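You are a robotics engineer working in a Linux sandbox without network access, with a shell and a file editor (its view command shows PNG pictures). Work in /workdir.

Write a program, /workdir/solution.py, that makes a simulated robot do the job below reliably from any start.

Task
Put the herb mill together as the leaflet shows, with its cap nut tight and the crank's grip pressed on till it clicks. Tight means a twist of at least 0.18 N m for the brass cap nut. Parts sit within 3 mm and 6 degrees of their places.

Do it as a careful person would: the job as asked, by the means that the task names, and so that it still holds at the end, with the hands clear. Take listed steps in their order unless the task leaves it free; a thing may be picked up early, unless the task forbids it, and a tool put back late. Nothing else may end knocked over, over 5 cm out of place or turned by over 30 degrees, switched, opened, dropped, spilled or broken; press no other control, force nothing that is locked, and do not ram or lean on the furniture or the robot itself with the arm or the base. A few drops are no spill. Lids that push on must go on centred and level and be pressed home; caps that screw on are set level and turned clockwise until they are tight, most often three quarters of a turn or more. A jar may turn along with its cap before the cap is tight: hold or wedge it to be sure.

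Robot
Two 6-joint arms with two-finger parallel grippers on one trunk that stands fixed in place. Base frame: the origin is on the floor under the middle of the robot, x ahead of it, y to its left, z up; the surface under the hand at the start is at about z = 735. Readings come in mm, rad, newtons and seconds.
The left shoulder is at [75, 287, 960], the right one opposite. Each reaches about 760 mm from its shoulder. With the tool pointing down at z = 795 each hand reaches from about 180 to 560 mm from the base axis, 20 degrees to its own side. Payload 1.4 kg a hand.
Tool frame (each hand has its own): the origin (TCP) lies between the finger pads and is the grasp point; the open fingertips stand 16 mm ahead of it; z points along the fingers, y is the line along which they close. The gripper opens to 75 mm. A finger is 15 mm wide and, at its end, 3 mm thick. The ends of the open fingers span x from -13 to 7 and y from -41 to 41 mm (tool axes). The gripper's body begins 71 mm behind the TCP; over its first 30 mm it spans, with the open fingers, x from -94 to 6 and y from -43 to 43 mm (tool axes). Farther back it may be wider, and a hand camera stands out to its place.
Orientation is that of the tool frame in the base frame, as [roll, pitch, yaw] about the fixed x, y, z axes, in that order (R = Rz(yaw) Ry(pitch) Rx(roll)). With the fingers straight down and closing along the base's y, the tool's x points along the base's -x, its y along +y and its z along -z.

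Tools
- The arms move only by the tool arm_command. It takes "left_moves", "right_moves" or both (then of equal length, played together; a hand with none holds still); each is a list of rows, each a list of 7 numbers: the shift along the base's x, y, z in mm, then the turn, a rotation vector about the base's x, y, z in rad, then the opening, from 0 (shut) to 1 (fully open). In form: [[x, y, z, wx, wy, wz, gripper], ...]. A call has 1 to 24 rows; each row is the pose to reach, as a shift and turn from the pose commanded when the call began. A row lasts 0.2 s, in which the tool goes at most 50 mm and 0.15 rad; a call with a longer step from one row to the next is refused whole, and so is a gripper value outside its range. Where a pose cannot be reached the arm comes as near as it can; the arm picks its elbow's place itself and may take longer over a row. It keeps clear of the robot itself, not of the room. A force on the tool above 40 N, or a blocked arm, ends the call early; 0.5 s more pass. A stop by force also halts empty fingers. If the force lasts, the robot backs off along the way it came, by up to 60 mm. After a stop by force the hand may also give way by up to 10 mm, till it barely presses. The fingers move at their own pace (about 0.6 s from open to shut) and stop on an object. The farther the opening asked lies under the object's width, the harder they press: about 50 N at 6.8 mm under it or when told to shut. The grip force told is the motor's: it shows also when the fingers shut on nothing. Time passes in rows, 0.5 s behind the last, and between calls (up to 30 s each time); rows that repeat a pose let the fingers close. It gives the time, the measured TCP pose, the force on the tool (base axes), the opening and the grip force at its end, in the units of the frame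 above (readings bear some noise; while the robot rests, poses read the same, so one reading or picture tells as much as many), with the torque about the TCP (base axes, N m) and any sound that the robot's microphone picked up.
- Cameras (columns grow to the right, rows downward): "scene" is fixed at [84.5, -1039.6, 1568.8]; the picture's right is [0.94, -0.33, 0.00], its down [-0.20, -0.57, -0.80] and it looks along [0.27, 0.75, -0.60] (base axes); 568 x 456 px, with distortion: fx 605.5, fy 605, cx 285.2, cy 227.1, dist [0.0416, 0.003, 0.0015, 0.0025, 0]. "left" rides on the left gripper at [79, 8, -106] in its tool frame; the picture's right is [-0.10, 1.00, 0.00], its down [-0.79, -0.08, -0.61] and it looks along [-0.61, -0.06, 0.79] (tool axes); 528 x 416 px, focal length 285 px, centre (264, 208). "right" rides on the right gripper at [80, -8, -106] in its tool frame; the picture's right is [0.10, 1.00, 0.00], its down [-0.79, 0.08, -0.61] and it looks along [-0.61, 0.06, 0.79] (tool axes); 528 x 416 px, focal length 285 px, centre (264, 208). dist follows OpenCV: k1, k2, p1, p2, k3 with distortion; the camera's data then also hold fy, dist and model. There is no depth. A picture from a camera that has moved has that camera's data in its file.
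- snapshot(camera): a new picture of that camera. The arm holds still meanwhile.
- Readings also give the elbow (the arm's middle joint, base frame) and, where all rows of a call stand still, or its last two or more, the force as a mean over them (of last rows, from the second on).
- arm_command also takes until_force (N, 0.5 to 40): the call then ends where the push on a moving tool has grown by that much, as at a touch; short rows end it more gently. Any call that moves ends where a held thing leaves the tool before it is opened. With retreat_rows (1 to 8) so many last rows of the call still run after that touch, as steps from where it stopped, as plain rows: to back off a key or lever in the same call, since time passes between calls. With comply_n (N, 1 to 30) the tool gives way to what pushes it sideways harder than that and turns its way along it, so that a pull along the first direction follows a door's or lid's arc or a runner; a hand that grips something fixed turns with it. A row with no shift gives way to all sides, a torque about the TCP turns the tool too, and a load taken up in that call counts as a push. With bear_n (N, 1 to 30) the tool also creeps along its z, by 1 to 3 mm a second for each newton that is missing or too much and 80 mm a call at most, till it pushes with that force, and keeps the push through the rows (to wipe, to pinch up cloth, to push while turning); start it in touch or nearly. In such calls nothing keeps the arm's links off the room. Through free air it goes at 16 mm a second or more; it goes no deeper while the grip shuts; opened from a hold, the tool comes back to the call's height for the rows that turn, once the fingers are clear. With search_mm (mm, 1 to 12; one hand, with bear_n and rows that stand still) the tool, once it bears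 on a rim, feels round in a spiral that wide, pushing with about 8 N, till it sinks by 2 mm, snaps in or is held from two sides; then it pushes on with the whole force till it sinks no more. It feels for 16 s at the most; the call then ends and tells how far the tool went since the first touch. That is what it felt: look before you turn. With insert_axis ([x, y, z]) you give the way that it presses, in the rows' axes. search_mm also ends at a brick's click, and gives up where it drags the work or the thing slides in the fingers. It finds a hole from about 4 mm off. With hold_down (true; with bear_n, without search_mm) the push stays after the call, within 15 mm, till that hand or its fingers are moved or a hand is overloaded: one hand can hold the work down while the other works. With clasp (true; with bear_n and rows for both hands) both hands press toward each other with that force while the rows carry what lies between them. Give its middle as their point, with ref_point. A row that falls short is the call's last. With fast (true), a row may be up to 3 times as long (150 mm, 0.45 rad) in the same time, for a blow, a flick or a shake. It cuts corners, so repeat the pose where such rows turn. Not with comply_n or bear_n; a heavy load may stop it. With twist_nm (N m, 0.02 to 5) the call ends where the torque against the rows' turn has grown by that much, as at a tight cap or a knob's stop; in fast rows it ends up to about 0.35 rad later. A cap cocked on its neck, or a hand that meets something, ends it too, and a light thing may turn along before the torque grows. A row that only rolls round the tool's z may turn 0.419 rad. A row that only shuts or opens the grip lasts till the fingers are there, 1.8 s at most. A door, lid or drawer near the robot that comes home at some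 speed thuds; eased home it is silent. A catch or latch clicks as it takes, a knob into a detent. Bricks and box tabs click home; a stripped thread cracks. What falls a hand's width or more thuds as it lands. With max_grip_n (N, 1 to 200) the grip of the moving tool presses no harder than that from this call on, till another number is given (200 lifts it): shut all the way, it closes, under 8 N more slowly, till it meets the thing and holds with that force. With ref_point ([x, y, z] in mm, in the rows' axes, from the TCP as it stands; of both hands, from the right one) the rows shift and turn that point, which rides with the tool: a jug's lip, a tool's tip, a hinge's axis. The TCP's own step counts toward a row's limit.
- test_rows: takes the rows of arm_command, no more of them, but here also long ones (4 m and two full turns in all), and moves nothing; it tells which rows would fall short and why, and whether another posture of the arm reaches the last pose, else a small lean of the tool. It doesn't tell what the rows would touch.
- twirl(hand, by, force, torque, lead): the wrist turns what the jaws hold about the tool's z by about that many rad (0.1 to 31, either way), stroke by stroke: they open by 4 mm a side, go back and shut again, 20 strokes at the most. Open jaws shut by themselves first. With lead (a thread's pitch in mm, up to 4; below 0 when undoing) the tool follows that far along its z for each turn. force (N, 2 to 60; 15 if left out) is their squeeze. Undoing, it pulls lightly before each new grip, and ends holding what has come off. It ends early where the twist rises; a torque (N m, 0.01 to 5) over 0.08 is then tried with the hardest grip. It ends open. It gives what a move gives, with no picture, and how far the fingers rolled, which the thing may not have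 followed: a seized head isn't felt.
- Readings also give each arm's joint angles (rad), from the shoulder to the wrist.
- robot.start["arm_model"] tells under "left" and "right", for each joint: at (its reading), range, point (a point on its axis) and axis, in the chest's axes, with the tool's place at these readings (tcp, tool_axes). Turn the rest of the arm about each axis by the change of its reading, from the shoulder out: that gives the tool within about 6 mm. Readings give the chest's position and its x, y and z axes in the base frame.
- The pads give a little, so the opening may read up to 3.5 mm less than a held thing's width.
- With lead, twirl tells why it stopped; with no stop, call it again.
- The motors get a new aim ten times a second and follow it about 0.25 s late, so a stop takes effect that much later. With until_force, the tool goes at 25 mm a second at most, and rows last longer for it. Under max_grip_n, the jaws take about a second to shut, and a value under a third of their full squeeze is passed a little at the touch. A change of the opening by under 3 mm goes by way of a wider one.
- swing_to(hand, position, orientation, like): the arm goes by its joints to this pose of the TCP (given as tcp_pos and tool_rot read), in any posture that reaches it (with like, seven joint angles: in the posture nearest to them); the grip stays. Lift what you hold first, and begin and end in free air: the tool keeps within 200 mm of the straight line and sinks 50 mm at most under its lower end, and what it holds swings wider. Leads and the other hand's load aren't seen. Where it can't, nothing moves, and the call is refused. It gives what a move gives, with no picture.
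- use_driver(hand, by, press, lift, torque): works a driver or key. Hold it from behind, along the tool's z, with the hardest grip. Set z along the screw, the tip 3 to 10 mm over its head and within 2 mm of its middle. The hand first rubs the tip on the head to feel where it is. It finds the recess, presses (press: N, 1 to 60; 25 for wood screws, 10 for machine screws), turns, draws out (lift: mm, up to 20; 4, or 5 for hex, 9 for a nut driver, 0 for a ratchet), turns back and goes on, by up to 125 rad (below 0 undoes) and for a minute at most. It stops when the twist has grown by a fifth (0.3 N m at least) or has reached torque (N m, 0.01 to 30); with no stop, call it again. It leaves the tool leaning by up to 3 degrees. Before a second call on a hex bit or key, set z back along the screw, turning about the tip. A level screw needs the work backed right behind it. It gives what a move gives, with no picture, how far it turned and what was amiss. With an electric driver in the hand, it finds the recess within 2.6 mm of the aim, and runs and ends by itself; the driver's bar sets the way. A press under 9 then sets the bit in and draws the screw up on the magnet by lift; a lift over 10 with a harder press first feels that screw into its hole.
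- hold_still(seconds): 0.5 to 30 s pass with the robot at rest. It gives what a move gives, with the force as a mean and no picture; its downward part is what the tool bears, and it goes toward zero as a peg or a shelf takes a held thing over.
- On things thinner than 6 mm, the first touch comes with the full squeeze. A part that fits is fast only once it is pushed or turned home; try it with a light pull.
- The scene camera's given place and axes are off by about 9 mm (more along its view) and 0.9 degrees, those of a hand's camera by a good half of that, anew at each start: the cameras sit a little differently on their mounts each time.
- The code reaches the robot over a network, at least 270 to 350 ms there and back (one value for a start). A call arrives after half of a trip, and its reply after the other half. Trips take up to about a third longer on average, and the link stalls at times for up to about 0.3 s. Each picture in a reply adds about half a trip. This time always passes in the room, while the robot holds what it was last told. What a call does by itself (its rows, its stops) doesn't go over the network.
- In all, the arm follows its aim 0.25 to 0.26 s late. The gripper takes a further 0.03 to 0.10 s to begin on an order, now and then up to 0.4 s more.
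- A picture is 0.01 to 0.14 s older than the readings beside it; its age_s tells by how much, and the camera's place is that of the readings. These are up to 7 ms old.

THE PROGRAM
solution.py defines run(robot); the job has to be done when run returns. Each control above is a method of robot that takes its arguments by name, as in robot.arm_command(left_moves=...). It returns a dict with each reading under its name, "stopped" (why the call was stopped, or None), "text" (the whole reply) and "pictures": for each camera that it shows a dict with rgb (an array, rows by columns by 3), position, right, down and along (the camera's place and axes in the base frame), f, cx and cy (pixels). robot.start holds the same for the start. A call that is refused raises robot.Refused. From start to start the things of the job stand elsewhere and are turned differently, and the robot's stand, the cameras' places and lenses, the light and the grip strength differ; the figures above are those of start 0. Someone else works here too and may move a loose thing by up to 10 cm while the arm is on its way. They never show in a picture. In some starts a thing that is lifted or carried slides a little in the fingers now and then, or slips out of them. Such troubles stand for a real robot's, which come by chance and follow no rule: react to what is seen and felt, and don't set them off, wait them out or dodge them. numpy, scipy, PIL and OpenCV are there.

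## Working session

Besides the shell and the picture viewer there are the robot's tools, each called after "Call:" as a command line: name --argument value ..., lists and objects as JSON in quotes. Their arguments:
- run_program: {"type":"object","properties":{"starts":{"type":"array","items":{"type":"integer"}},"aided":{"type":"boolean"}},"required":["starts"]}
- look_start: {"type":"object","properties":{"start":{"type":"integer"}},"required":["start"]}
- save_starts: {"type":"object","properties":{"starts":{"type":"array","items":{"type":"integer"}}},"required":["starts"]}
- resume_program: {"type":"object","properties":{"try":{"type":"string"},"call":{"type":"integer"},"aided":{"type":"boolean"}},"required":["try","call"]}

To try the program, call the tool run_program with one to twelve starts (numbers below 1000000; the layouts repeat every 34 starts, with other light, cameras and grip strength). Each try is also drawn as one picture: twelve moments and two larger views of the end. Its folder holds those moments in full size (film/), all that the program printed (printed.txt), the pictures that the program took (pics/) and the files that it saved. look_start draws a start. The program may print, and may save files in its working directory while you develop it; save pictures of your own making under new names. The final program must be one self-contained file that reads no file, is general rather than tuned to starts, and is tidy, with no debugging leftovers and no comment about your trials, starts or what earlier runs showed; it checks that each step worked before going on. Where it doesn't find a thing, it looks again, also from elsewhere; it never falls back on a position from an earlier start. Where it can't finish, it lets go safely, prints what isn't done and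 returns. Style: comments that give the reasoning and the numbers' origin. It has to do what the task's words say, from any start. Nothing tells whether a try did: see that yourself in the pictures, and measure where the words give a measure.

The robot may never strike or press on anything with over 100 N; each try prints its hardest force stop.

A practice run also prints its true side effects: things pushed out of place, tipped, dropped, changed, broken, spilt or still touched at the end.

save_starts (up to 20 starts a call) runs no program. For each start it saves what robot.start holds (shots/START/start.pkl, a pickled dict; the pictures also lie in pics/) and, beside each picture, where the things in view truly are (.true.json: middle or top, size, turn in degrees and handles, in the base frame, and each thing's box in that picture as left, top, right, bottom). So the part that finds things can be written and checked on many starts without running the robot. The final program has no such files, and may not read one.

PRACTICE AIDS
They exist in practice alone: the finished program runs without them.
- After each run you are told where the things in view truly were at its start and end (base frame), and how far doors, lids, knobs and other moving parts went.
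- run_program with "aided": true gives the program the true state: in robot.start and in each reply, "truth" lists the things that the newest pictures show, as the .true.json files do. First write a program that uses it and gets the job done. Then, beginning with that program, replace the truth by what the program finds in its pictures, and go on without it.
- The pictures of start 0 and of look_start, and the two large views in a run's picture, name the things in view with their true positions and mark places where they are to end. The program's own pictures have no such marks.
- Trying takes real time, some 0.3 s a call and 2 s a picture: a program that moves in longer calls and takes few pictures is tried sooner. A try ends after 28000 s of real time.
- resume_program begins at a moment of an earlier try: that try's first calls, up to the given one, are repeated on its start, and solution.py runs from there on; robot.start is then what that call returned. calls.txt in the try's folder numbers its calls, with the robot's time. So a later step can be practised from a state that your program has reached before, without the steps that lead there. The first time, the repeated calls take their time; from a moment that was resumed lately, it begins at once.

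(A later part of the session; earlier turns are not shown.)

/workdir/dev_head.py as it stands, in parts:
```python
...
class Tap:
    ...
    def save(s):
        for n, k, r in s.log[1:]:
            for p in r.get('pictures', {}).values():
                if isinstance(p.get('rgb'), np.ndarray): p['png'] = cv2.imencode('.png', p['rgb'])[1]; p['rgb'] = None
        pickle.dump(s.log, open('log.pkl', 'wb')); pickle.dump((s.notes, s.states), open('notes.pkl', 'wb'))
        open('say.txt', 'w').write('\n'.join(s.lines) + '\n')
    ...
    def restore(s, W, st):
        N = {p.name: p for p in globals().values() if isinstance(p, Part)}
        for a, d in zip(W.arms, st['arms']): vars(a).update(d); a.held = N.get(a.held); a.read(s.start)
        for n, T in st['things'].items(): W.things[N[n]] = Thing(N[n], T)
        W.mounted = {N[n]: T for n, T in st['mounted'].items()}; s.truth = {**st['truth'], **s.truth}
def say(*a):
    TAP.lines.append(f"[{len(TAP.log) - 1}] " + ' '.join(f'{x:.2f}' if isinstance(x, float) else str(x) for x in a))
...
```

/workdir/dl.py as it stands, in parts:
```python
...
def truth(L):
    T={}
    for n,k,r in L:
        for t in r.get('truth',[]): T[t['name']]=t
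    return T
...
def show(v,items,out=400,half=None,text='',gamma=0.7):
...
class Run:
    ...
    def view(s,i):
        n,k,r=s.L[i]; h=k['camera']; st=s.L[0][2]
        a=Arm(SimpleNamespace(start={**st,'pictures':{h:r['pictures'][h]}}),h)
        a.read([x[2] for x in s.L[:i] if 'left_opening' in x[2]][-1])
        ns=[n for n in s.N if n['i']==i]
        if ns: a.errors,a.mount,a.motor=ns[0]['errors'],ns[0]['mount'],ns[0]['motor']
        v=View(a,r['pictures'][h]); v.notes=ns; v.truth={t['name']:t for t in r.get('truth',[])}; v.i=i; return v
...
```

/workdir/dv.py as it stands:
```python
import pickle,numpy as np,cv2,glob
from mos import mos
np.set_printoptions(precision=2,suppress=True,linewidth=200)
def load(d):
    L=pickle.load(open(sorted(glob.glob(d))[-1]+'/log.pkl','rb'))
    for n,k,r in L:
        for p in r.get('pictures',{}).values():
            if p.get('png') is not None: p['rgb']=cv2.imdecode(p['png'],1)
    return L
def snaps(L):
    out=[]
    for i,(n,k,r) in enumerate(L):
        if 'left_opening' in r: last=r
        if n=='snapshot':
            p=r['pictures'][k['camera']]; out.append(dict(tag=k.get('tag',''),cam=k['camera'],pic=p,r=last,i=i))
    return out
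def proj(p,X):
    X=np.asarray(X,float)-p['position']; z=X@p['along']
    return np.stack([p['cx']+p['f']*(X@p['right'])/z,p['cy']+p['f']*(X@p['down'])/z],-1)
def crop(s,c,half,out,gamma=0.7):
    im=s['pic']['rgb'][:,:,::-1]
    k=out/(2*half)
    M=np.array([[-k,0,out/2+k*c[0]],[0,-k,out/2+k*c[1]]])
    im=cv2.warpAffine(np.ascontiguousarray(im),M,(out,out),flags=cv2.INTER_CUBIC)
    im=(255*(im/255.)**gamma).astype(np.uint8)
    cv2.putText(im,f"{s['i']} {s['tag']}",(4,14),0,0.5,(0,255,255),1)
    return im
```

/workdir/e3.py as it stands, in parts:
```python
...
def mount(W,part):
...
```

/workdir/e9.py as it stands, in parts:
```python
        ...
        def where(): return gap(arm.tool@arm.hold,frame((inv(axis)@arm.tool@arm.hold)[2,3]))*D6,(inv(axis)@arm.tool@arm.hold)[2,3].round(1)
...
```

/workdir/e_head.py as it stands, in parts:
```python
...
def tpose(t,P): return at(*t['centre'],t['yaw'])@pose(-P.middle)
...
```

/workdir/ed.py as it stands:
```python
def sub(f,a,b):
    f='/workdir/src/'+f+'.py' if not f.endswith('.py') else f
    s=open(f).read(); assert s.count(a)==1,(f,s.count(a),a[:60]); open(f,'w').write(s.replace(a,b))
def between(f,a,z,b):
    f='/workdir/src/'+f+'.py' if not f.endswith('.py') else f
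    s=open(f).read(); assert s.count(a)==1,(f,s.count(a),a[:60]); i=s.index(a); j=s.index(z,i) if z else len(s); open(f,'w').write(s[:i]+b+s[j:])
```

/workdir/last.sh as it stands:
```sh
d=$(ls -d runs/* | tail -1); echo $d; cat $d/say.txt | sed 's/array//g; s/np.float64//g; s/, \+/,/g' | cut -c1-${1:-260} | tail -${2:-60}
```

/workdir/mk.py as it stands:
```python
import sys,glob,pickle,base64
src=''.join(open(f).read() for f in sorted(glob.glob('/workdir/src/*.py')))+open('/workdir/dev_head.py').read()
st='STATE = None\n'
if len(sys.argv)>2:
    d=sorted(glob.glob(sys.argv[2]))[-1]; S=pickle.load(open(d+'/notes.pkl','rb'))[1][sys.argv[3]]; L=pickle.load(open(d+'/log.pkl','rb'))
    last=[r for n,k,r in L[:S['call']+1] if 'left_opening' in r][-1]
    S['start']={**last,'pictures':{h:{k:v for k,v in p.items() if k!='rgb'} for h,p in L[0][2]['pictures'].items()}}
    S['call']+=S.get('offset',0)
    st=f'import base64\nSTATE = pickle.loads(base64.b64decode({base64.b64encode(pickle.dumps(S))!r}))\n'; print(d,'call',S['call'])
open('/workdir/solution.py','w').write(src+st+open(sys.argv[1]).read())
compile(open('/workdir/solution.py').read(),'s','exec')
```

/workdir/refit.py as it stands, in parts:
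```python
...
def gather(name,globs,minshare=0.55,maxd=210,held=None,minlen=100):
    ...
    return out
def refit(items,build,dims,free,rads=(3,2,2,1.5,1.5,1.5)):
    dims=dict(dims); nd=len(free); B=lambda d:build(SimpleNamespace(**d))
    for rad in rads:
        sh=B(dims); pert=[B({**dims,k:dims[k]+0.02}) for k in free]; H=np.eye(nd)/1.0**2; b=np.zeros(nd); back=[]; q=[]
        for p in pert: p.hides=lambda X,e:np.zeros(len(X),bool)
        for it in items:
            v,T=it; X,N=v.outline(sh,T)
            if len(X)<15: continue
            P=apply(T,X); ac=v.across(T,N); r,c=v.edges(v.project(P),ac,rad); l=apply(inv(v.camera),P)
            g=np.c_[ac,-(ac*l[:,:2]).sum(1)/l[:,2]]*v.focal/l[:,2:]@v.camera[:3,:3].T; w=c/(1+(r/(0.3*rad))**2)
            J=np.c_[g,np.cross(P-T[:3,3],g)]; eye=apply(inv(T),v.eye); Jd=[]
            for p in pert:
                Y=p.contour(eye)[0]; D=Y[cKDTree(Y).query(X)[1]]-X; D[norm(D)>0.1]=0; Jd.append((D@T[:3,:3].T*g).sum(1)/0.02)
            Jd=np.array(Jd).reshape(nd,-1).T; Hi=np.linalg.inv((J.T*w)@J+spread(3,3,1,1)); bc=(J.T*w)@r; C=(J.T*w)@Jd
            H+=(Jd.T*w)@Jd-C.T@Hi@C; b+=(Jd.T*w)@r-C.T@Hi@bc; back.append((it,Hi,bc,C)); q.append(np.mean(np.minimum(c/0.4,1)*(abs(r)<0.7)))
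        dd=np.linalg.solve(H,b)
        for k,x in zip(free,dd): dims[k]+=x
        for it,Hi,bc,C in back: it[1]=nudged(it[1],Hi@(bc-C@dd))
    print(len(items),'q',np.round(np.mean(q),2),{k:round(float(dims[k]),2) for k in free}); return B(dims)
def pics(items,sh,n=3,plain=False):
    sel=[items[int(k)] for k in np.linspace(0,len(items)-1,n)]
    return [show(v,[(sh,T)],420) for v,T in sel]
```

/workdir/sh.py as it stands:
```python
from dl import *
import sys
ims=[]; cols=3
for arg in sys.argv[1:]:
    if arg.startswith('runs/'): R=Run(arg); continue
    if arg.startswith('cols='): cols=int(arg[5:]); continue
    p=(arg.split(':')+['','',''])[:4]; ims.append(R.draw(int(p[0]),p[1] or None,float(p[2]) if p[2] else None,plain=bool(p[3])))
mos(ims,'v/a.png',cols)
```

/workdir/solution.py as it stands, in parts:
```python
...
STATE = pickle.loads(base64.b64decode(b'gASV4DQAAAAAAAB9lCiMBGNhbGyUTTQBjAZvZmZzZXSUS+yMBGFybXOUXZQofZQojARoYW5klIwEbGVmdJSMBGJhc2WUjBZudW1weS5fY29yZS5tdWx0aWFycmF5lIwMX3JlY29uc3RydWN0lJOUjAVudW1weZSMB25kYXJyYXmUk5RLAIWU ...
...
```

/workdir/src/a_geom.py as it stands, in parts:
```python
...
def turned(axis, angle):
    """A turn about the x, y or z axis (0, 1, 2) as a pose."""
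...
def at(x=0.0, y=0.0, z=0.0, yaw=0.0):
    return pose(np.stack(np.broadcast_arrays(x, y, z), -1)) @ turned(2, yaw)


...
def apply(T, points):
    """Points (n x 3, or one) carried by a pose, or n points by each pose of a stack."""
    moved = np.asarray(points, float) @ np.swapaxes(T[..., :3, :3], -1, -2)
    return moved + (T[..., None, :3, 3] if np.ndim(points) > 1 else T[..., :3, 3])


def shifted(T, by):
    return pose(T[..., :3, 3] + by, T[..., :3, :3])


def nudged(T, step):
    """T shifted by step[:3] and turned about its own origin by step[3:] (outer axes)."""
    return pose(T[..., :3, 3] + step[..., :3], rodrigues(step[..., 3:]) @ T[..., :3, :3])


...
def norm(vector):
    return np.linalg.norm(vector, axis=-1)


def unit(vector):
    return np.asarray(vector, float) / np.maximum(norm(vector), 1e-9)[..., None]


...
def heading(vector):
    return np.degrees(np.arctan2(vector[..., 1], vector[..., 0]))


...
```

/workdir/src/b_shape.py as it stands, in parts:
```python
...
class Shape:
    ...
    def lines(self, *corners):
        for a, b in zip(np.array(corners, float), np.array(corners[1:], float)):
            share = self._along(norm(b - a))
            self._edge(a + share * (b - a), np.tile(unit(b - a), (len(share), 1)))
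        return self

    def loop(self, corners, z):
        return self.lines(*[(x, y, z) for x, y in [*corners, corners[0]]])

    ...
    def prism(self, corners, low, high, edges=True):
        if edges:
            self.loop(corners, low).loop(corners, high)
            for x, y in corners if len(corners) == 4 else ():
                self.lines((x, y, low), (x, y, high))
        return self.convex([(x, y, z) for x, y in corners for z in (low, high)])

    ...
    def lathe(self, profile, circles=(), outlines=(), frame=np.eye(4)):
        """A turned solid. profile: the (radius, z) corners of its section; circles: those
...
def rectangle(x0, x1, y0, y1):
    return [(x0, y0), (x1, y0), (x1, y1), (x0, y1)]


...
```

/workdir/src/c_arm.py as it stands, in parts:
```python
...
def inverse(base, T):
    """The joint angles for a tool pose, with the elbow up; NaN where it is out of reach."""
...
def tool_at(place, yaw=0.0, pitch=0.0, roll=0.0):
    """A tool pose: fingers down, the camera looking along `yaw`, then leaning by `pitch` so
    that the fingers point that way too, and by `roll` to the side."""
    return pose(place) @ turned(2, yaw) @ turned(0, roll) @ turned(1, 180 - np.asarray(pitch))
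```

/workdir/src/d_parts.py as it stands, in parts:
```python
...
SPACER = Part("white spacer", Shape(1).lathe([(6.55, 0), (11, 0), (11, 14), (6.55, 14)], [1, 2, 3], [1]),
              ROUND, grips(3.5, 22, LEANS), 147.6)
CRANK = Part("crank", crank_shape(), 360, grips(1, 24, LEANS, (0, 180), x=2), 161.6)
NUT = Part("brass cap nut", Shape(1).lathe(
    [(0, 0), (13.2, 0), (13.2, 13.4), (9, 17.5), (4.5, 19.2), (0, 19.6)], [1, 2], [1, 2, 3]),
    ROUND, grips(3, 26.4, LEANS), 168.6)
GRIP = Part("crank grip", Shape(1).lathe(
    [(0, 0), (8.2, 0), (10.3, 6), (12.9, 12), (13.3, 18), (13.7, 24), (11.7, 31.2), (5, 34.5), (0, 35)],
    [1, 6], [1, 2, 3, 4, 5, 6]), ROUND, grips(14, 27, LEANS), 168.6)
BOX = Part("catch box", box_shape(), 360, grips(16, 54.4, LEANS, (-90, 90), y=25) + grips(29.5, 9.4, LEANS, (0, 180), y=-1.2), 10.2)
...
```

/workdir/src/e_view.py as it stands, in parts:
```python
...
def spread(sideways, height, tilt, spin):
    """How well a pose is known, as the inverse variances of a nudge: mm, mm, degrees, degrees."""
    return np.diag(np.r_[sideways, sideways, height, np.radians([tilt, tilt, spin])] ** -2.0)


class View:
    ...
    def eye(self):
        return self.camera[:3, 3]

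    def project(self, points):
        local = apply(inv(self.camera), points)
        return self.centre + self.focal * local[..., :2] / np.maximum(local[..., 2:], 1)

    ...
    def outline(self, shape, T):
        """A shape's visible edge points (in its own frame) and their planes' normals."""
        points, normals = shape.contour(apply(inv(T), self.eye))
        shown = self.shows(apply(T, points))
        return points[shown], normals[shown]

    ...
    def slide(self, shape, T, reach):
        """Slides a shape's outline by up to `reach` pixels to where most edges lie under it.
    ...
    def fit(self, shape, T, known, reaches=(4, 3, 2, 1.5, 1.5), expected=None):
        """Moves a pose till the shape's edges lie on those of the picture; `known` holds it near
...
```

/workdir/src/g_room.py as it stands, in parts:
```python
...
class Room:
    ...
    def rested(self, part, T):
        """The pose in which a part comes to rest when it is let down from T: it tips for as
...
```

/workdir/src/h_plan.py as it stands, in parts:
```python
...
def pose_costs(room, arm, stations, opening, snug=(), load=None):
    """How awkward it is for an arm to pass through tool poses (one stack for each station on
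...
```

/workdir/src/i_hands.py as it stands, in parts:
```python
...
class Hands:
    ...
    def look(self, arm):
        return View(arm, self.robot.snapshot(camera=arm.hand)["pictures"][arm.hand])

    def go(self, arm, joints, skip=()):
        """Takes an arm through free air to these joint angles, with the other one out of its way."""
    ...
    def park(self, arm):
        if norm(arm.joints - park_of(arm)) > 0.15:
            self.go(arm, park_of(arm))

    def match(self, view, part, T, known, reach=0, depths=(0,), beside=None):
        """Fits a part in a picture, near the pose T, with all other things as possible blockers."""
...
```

View /workdir/v/a.png

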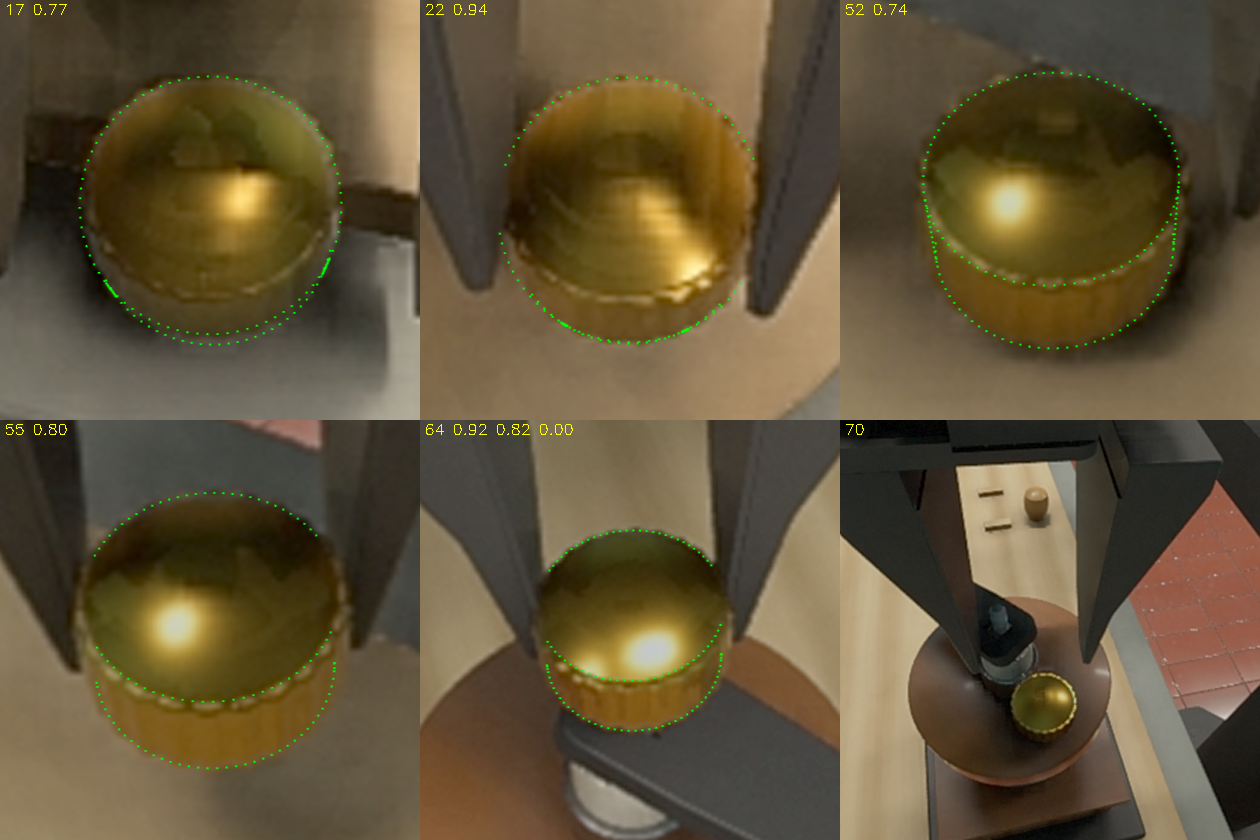

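```bash
cd /workdir; export OPENBLAS_NUM_THREADS=1; cat > z2.py <<'E'
from refit import *
def gather6(name):
    out=[]; import m5x
    return out
I=[]
R=Run('runs/023_start14')
for i in (31,33,35,52,55,59,61,64):
    v=R.view(i); t=v.truth['brass cap nut']; T=at(*t['centre'])@at(z=-10)
    n=[n for n in v.notes if 'nut' in n['part']][0]; c=apply(n['pose'],NUT.middle); T=at(*(v.eye+unit(c-v.eye)*norm(np.array(t['centre'])-v.eye)))@at(z=-10); I.append([v,T])
def nut(d): return Shape(1).lathe([(0,0),(d.Rb,0),(d.R,1),(d.R,d.z1),(d.r,d.z0),(9,d.z2),(4.5,d.z3),(0,20)],[1,3,4],[2,4,5])
sh=refit(I,nut,dict(Rb=13,R=13.5,z1=12,r=12.3,z0=13.2,z2=17,z3=19.2),'Rb R z1 r z0 z2'.split(),(2,1.5,1.5,1.5))
print([ (apply(T,[0,0,10])-v.truth['brass cap nut']['centre']).round(1) for v,T in I])
ims=pics(I,sh,3)
for v,T in (I[0],I[3],I[7]):
    ims.append(show(v,[(sh,T)],420)); 
import dl
def plain(v,T):
    U=v.project(apply(T,v.outline(sh,T)[0])); lo,hi=U.min(0),U.max(0); c=(lo+hi)/2; half=(hi-lo).max()/2+12; k=420/(2*half); M=np.array([[-k,0,210+k*(c[0]-0.5)],[0,-k,210+k*(c[1]-0.5)]])
    return (255*(cv2.warpAffine(np.ascontiguousarray(v.rgb[:,:,::-1]),M,(420,420),flags=cv2.INTER_CUBIC)/255.)**0.6).astype(np.uint8)
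mos(ims[3:]+[plain(*I[k]) for k in (0,3,7)],'v/a.png',3)
E
python3 z2.py
```

```text
8 q 0.67 {'Rb': 12.11, 'R': 13.01, 'z1': 13.15, 'r': 12.21, 'z0': 14.27, 'z2': 17.0}
[array([-1.2, -1.3, -0.3]), array([-0.9, -0.2,  1.7]), array([-1.1, -0.2,  1.6]), array([-2.2, -1.4,  1.6]), array([-3.5, -1. ,  2.1]), array([-1.6,  3.5,  2. ]), array([-1.8,  3.3,  2.3]), array([-1.5,  3.5,  2.3])]
```

View /workdir/v/a.png

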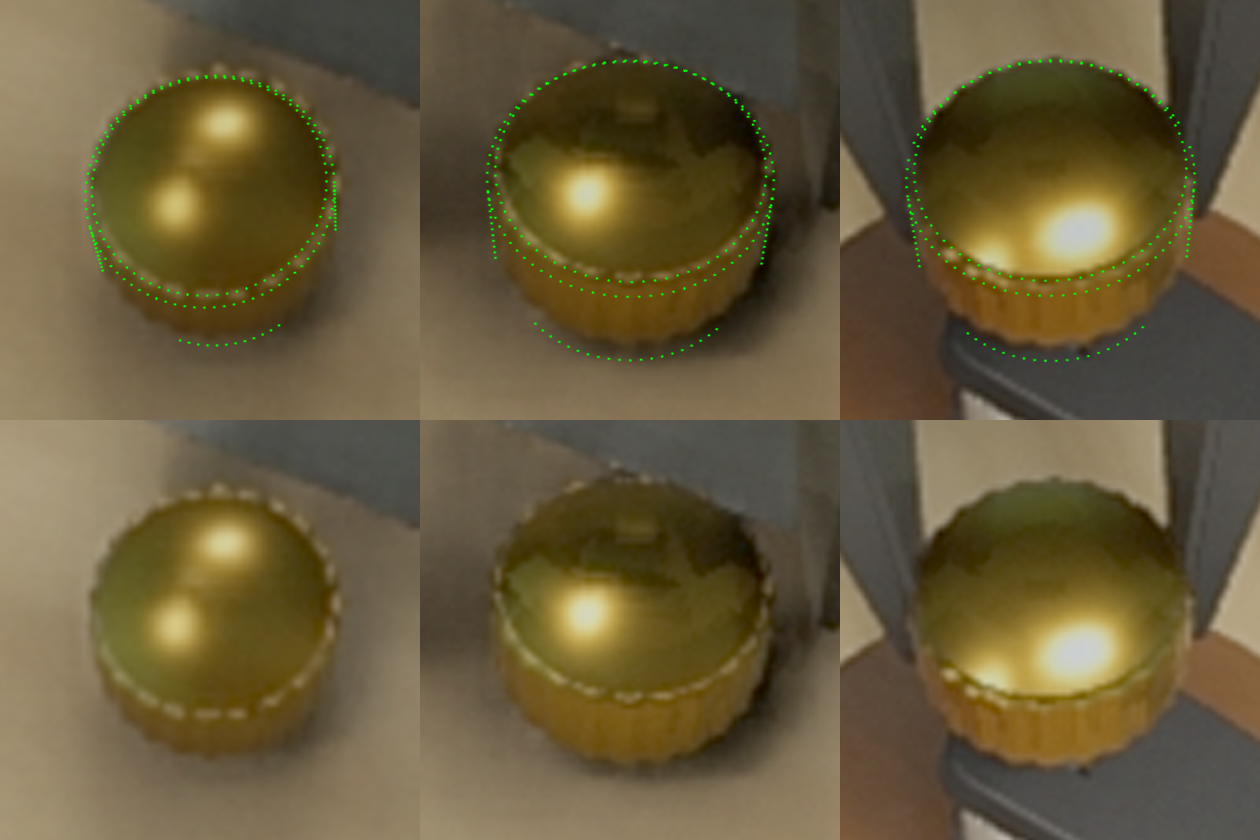

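```bash
cd /workdir; export OPENBLAS_NUM_THREADS=1; python3 - <<'E'
from ed import *
sub('refit.py','rads=(3,2,2,1.5,1.5,1.5)):','rads=(3,2,2,1.5,1.5,1.5),K=spread(3,3,1,1)):')
sub('refit.py','@J+spread(3,3,1,1))','@J+K)')
between('z2.py','def nut(d)','print([','''def nut(d): return Shape(1).lathe([(0,0),(d.R,0),(d.R,d.z1-0.5),(d.r,d.z1),(9,d.z2),(4.5,19.1),(0,20)],[1,3],[1,3,4])
sh=refit(I,nut,dict(R=13,z1=11.5,r=12.5,z2=16.3),'R z1 r'.split(),(3,2,1.5,1.5,1.5),spread(0.3,0.01,0.01,1))
''')
sub('z2.py','mos(ims[3:]+[plain(*I[k]) for k in (0,3,7)]','mos(ims[3:]')
E
python3 z2.py
```

```text
8 q 0.65 {'R': 13.1, 'z1': 11.83, 'r': 12.61}
[array([-1.6, -1.5,  0.8]), array([-2.4, -1. ,  1.3]), array([-2.8, -0.8,  1.5]), array([-3.3, -1.8,  2.1]), array([-4. , -1.4,  2.8]), array([-1.3,  4.7,  2.4]), array([-1.5,  4.8,  2.3]), array([-1.1,  4.7,  2.5])]
```

View /workdir/v/a.png

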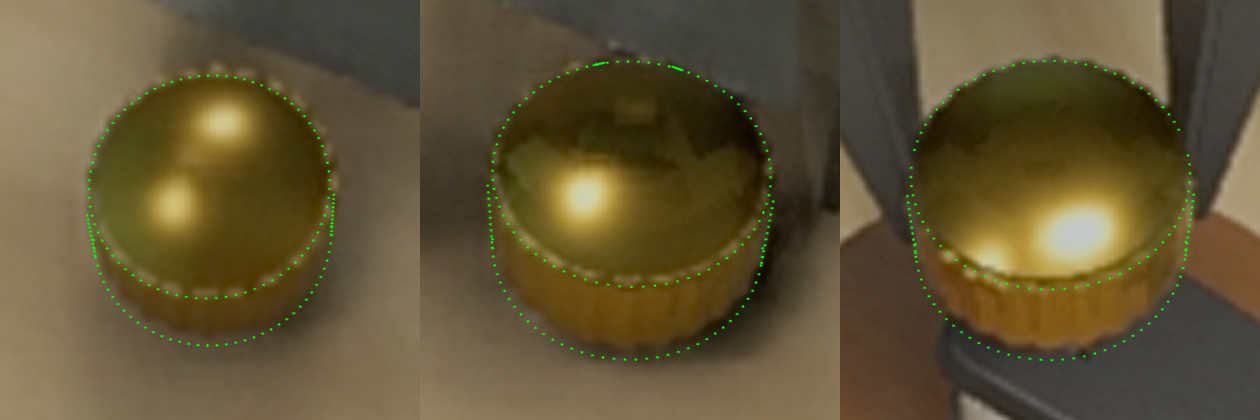

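```bash
cd /workdir; export OPENBLAS_NUM_THREADS=1; cat > e10.py <<'E'
def run(robot):
    robot=Tap(robot)
    try:
        W=Hands(robot); robot.restore(W,STATE); W.park(W.arms[0]); W.park(W.arms[1])
        for part in (NUT,GRIP,CRANK,BOX,SPACER):
            t=robot.truth[part.name]; T=W.things[part].pose=W.room.rested(part,tpose(t,part)); c=apply(T,part.middle)
            for el in (8,25,50):
                best=None
                for a in W.arms:
                    az=heading(c-a.base)
                    C=np.array([(az+y,p,d) for y in range(-90,91,15) for p in range(-10,61,5) for d in (130,150,175,200,240,300)])
                    P=tool_at([0,0,0],C[:,0],C[:,1]); d=np.c_[np.cos(np.radians(C[:,0]))*np.cos(np.radians(el)),np.sin(np.radians(C[:,0]))*np.cos(np.radians(el)),0*C[:,0]-np.sin(np.radians(el))]
                    P=shifted(P,c-apply(P,a.mount[:3,3])-C[:,2:]*d); cost=pose_costs(W.room,a,[P],75)+C[:,2]/30+np.where(abs(90-el-38-C[:,1])>28,np.inf,0)+np.maximum(0,C[:,2]<part.radius*2.7)*99
                    if best is None or cost.min()<best[0]: best=cost.min(),a,P[cost.argmin()]
                if not np.isfinite(best[0]): say('none',part.name,el); continue
                _,a,P=best; W.park(W.arms[a is W.arms[0]]); W.go(a,inverse(a.base,P)); v=W.look(a); f=W.match(v,part,T,spread(5,1,1,3),15); say(part.name,el,f.share,norm(v.eye-c))
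    except Exception: print(traceback.format_exc()[-500:])
    robot.save()
E
cat e_head.py e10.py > e10f.py; python3 mk.py e10f.py 'runs/014_start16' 'brass screen'
```

```text
runs/014_start16 call 35
```

Call:
resume_program --try "014_start16" --call 35 --aided true

```text
start 16: the program ran to its end; ended at 197 s after 38 calls; force stops 0; side effects: none; picture: runs/024_start16/film.png
truly, at the start (base frame, mm): mill body middle [404.0, -72.0, 786.0], turned 19.0 degrees; brass screen middle [341.0, -252.0, 751.0], turned 179.0 degrees; ring burr middle [593.0, 265.0, 759.0], turned 46.0 degrees; cone burr middle [391.0, 290.0, 799.0], turned -66.0 degrees; red hopper middle [610.0, 91.0, 769.0], turned 150.0 degrees; hopper lid middle [503.0, -268.0, 756.0], turned -171.0 degrees; white spacer middle [606.0, -78.0, 751.0], turned 47.0 degrees; crank middle [410.0, -420.0, 757.0], turned -118.0 degrees; catch box middle [319.0, -353.0, 763.0], turned -8.0 degrees; brass cap nut middle [524.0, -99.0, 754.0], turned -24.0 degrees; crank grip middle [531.0, -420.0, 762.0], turned 34.0 degrees; door lever middle [39.0, 572.0, 1021.0], turned to -0.0 degrees (shut 0.0, open 40.0)
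truly, at the end (base frame, mm): mill body middle [404.0, -72.0, 786.0], turned 19.0 degrees; brass screen middle [341.0, -252.0, 751.0], turned 179.0 degrees; ring burr middle [593.0, 265.0, 759.0], turned 46.0 degrees; cone burr middle [391.0, 290.0, 799.0], turned -66.0 degrees; red hopper middle [610.0, 91.0, 769.0], turned 150.0 degrees; hopper lid middle [503.0, -268.0, 756.0], turned -171.0 degrees; white spacer middle [606.0, -78.0, 751.0], turned 47.0 degrees; crank middle [410.0, -420.0, 757.0], turned -118.0 degrees; catch box middle [320.0, -353.0, 763.0], turned -8.0 degrees; brass cap nut middle [524.0, -99.0, 754.0], turned -24.0 degrees; crank grip middle [531.0, -420.0, 762.0], turned 34.0 degrees; mill work board middle [472.0, -69.0, 745.0], turned -91.0 degrees; mill leaflet middle [826.0, -57.0, 868.0], turned -93.0 degrees; door lever middle [39.0, 572.0, 1021.0], turned to -0.0 degrees (shut 0.0, open 40.0)
truly, parts that move: door lever turns from 0 (shut) to 40 (open) degrees: -0 at the start, -0 to -0 on the way, -0 at the end
```

```bash
cd /workdir; sh last.sh
```

```text
runs/024_start16
[2] brass cap nut 8 0.6805556 240.08
[5] brass cap nut 25 0.5190834 130.22
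[7] brass cap nut 50 0.40140358 133.11
[10] crank grip 8 0.491012 130.23
[13] crank grip 25 0.29082566 130.81
[15] crank grip 50 0.28036037 126.65
[18] crank 8 0.74177474 130.47
[21] crank 25 0.34112754 129.48
[23] crank 50 0.4476285 131.25
[25] catch box 8 0.49735942 175.05
[27] catch box 25 0.5472655 175.33
[29] catch box 50 0.456374 177.09
[33] white spacer 8 0.84105724 200.42
[35] white spacer 25 0.9257143 130.76
[38] white spacer 50 0.95494324 201.65
```

```bash
cd /workdir; export OPENBLAS_NUM_THREADS=1; python3 sh.py runs/024_start16 2:nut 5:nut 7:nut 10:grip 13:grip 15:grip 18:crank 23:crank 27:box
```

```text
(no output)
```

View /workdir/v/a.png

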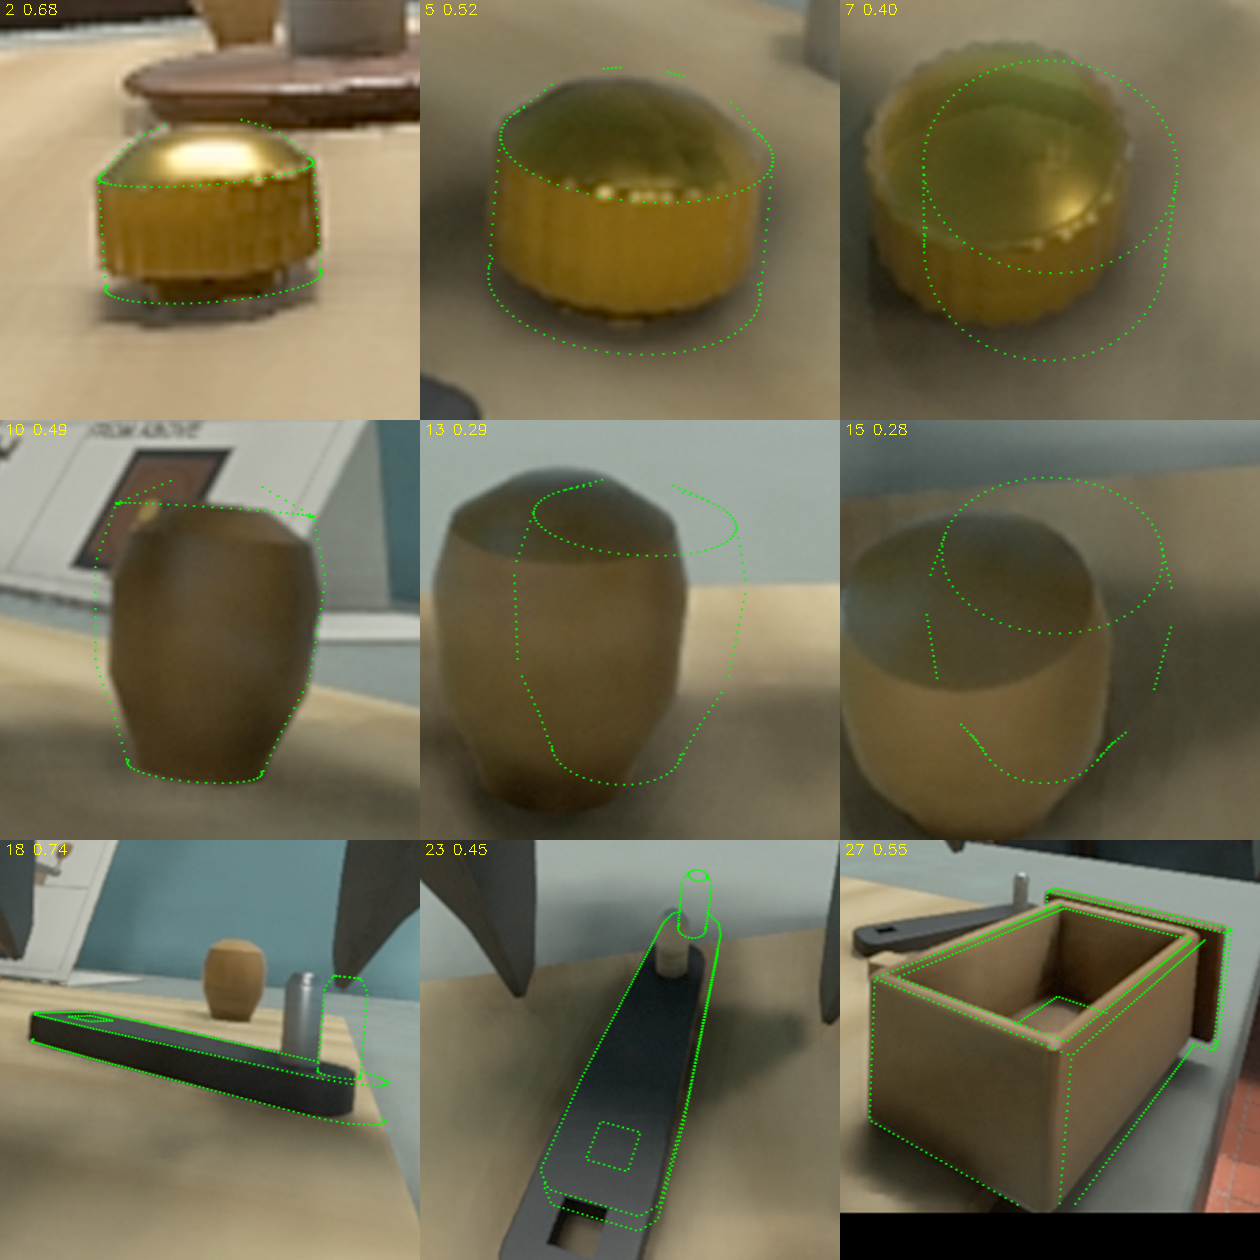

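```bash
cd /workdir; export OPENBLAS_NUM_THREADS=1; cat > z2.py <<'E'
from refit import *
R=Run('runs/024_start16')
def items(name,sh):
    out=[]
    for n in R.N:
        if n['part']==name:
            v=R.view(n['i']); T=n['T']; s=unit(T[:3,3]-v.eye)
            tr=sorted([v.slide(sh,nudged(T,np.r_[s*d,r*np.radians(a)]),45) for d in range(-16,17,4) for r in np.eye(3) for a in (-3,0,3)],key=lambda x:-x[0])
            f=max([v.fit(sh,X,spread(5,5,3,3),(4,3,3,2,2,1.5,1.5)) for _,X in tr[:4]],key=lambda f:f.share); out.append([v,f.pose])
    return out
N=lambda d:SimpleNamespace(**d); ims=[]
def nut(d): return Shape(1).lathe([(0,0),(d.rf,0),(d.rf,d.z0),(d.R,d.z0),(d.R,d.z1-0.5),(d.r,d.z1),(9,d.z2),(4.5,d.z3),(0,20)],[1,3,5],[3,5,6])
D=dict(rf=9.5,z0=3,R=13.1,z1=14,r=12.6,z2=17.2,z3=19.3); I=items('brass cap nut',nut(N(D)))
R3=Run('runs/023_start14'); J=[]
for i in (31,33,35,52,55,59,61,64):
    v=R3.view(i); t=v.truth['brass cap nut']; n=[n for n in v.notes if 'nut' in n['part']][0]; c=apply(n['pose'],NUT.middle); J.append([v,at(*(v.eye+unit(c-v.eye)*norm(np.array(t['centre'])-v.eye)))@at(z=-12)])
sh=refit(I+J,nut,D,'rf z0 r z2 z3'.split(),(3,2,1.5,1.5,1.5)); ims+=pics(I,sh)
print([ (apply(T,[0,0,10])-v.truth['brass cap nut']['centre']).round(1) for v,T in J])
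def grip(d): return Shape(1).lathe([(0,0),(d.r0,0),(d.r1,d.z1),(d.r2,d.z2),(d.r3,d.z3),(d.r4,d.z4),(0,35)],[1,4],[1,2,3,4])
D=dict(r0=8.5,r1=13,z1=12,r2=13.9,z2=23,r3=12,z3=30.5,r4=5,z4=34.5); I=items('crank grip',grip(N(D))); sh=refit(I,grip,D,'r0 r1 z1 z2 r3 z3 r4 z4'.split(),(3,3,2,2,1.5,1.5,1.5)); ims+=pics(I,sh)
def crank(d):
    half=[(d.x0,-d.w+2.5),(d.x0+2.5,-d.w),(d.x1,-d.w),(d.xp,-d.e),(d.xp+0.55*d.l,-d.e*0.83),(d.xp+d.l,-d.e*0.3)]
    s=Shape(1).prism(half+[(x,-y) for x,y in half[::-1]],0,d.t).loop(rectangle(-d.a,d.a,-d.a,d.a),d.t)
    return s.lathe([(0,d.t),(d.rp,d.t),(d.rp,d.H-2),(d.re,d.H),(0,d.H)],[1,3],[1,2],at(d.xp))
D=dict(x0=-12,w=12,x1=13,xp=70,e=8.5,l=8.5,t=7,a=4.3,rp=4,H=26,re=2.5); I=items('crank',crank(N(D)))+gather('crank',['runs/014_*','runs/021_*'],0.7); sh=refit(I,crank,D,'x0 x1 xp e l t a rp H re'.split()); ims+=pics(I[:3],sh,2)
def box(d):
    s=Shape().box(-d.F,d.F,-d.t,0,d.f0,d.f1).box(-d.w,d.w,0,d.L,0,3,False)
    for wall in ((-d.w,-d.wi,0,d.L),(d.wi,d.w,0,d.L),(-d.w,d.w,d.Li,d.L),(-d.w,d.w,0,d.yi)): s.box(*wall,0,d.H,False)
    for z in (0,d.H): s.lines((-d.w,0,z),(-d.w,d.L,z),(d.w,d.L,z),(d.w,0,z))
    for x in (-d.w,d.w): s.lines((x,d.L,0),(x,d.L,d.H))
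    s.loop(rectangle(-d.wi,d.wi,d.yi,d.Li),d.H).loop(rectangle(-d.wi,d.wi,d.yi,d.Li),d.zb)
    return s.lathe([(0,0),(4.7,0),(4.7,8),(8,11),(8,19),(0,19)],[4],[1,2,3],at(0,-d.t,20)@turned(0,90))
D=dict(F=33.8,t=5.9,f0=0.5,f1=39.2,w=27.2,L=81.5,wi=23.8,Li=78,yi=3.5,H=36,zb=3); I=items('catch box',box(N(D))); sh=refit(I,box,D,'t f0 f1 w L wi Li yi H zb'.split(),(3,3,2,2,1.5,1.5)); ims+=pics(I[1:2],sh,1)
mos(ims,'v/a.png',3)
E
python3 z2.py
```

```text
11 q 0.77 {'rf': 8.87, 'z0': 3.63, 'r': 12.56, 'z2': 16.83, 'z3': 18.68}
[array([-2.1, -1.8, -2.4]), array([-2.4, -1. , -0.6]), array([-2.3, -0.6,  0.1]), array([-3.5, -1.8, -0.2]), array([-5.6, -2. , -1.3]), array([-1.3,  4.7,  0.1]), array([-1.3,  4.7,  0.1]), array([-0.9,  5.1, -0.2])]
3 q 0.84 {'r0': 8.14, 'r1': 13.41, 'z1': 13.1, 'z2': 24.72, 'r3': 11.84, 'z3': 31.63, 'r4': 5.72, 'z4': 35.68}
32 q 0.84 {'x0': -12.33, 'x1': 11.41, 'xp': 70.49, 'e': 8.49, 'l': 9.92, 't': 7.14, 'a': 4.33, 'rp': 4.01, 'H': 25.24, 're': 2.32}
3 q 0.77 {'t': 6.27, 'f0': 0.75, 'f1': 38.55, 'w': 27.66, 'L': 82.99, 'wi': 24.08, 'Li': 79.33, 'yi': 3.56, 'H': 36.33, 'zb': 1.72}
```

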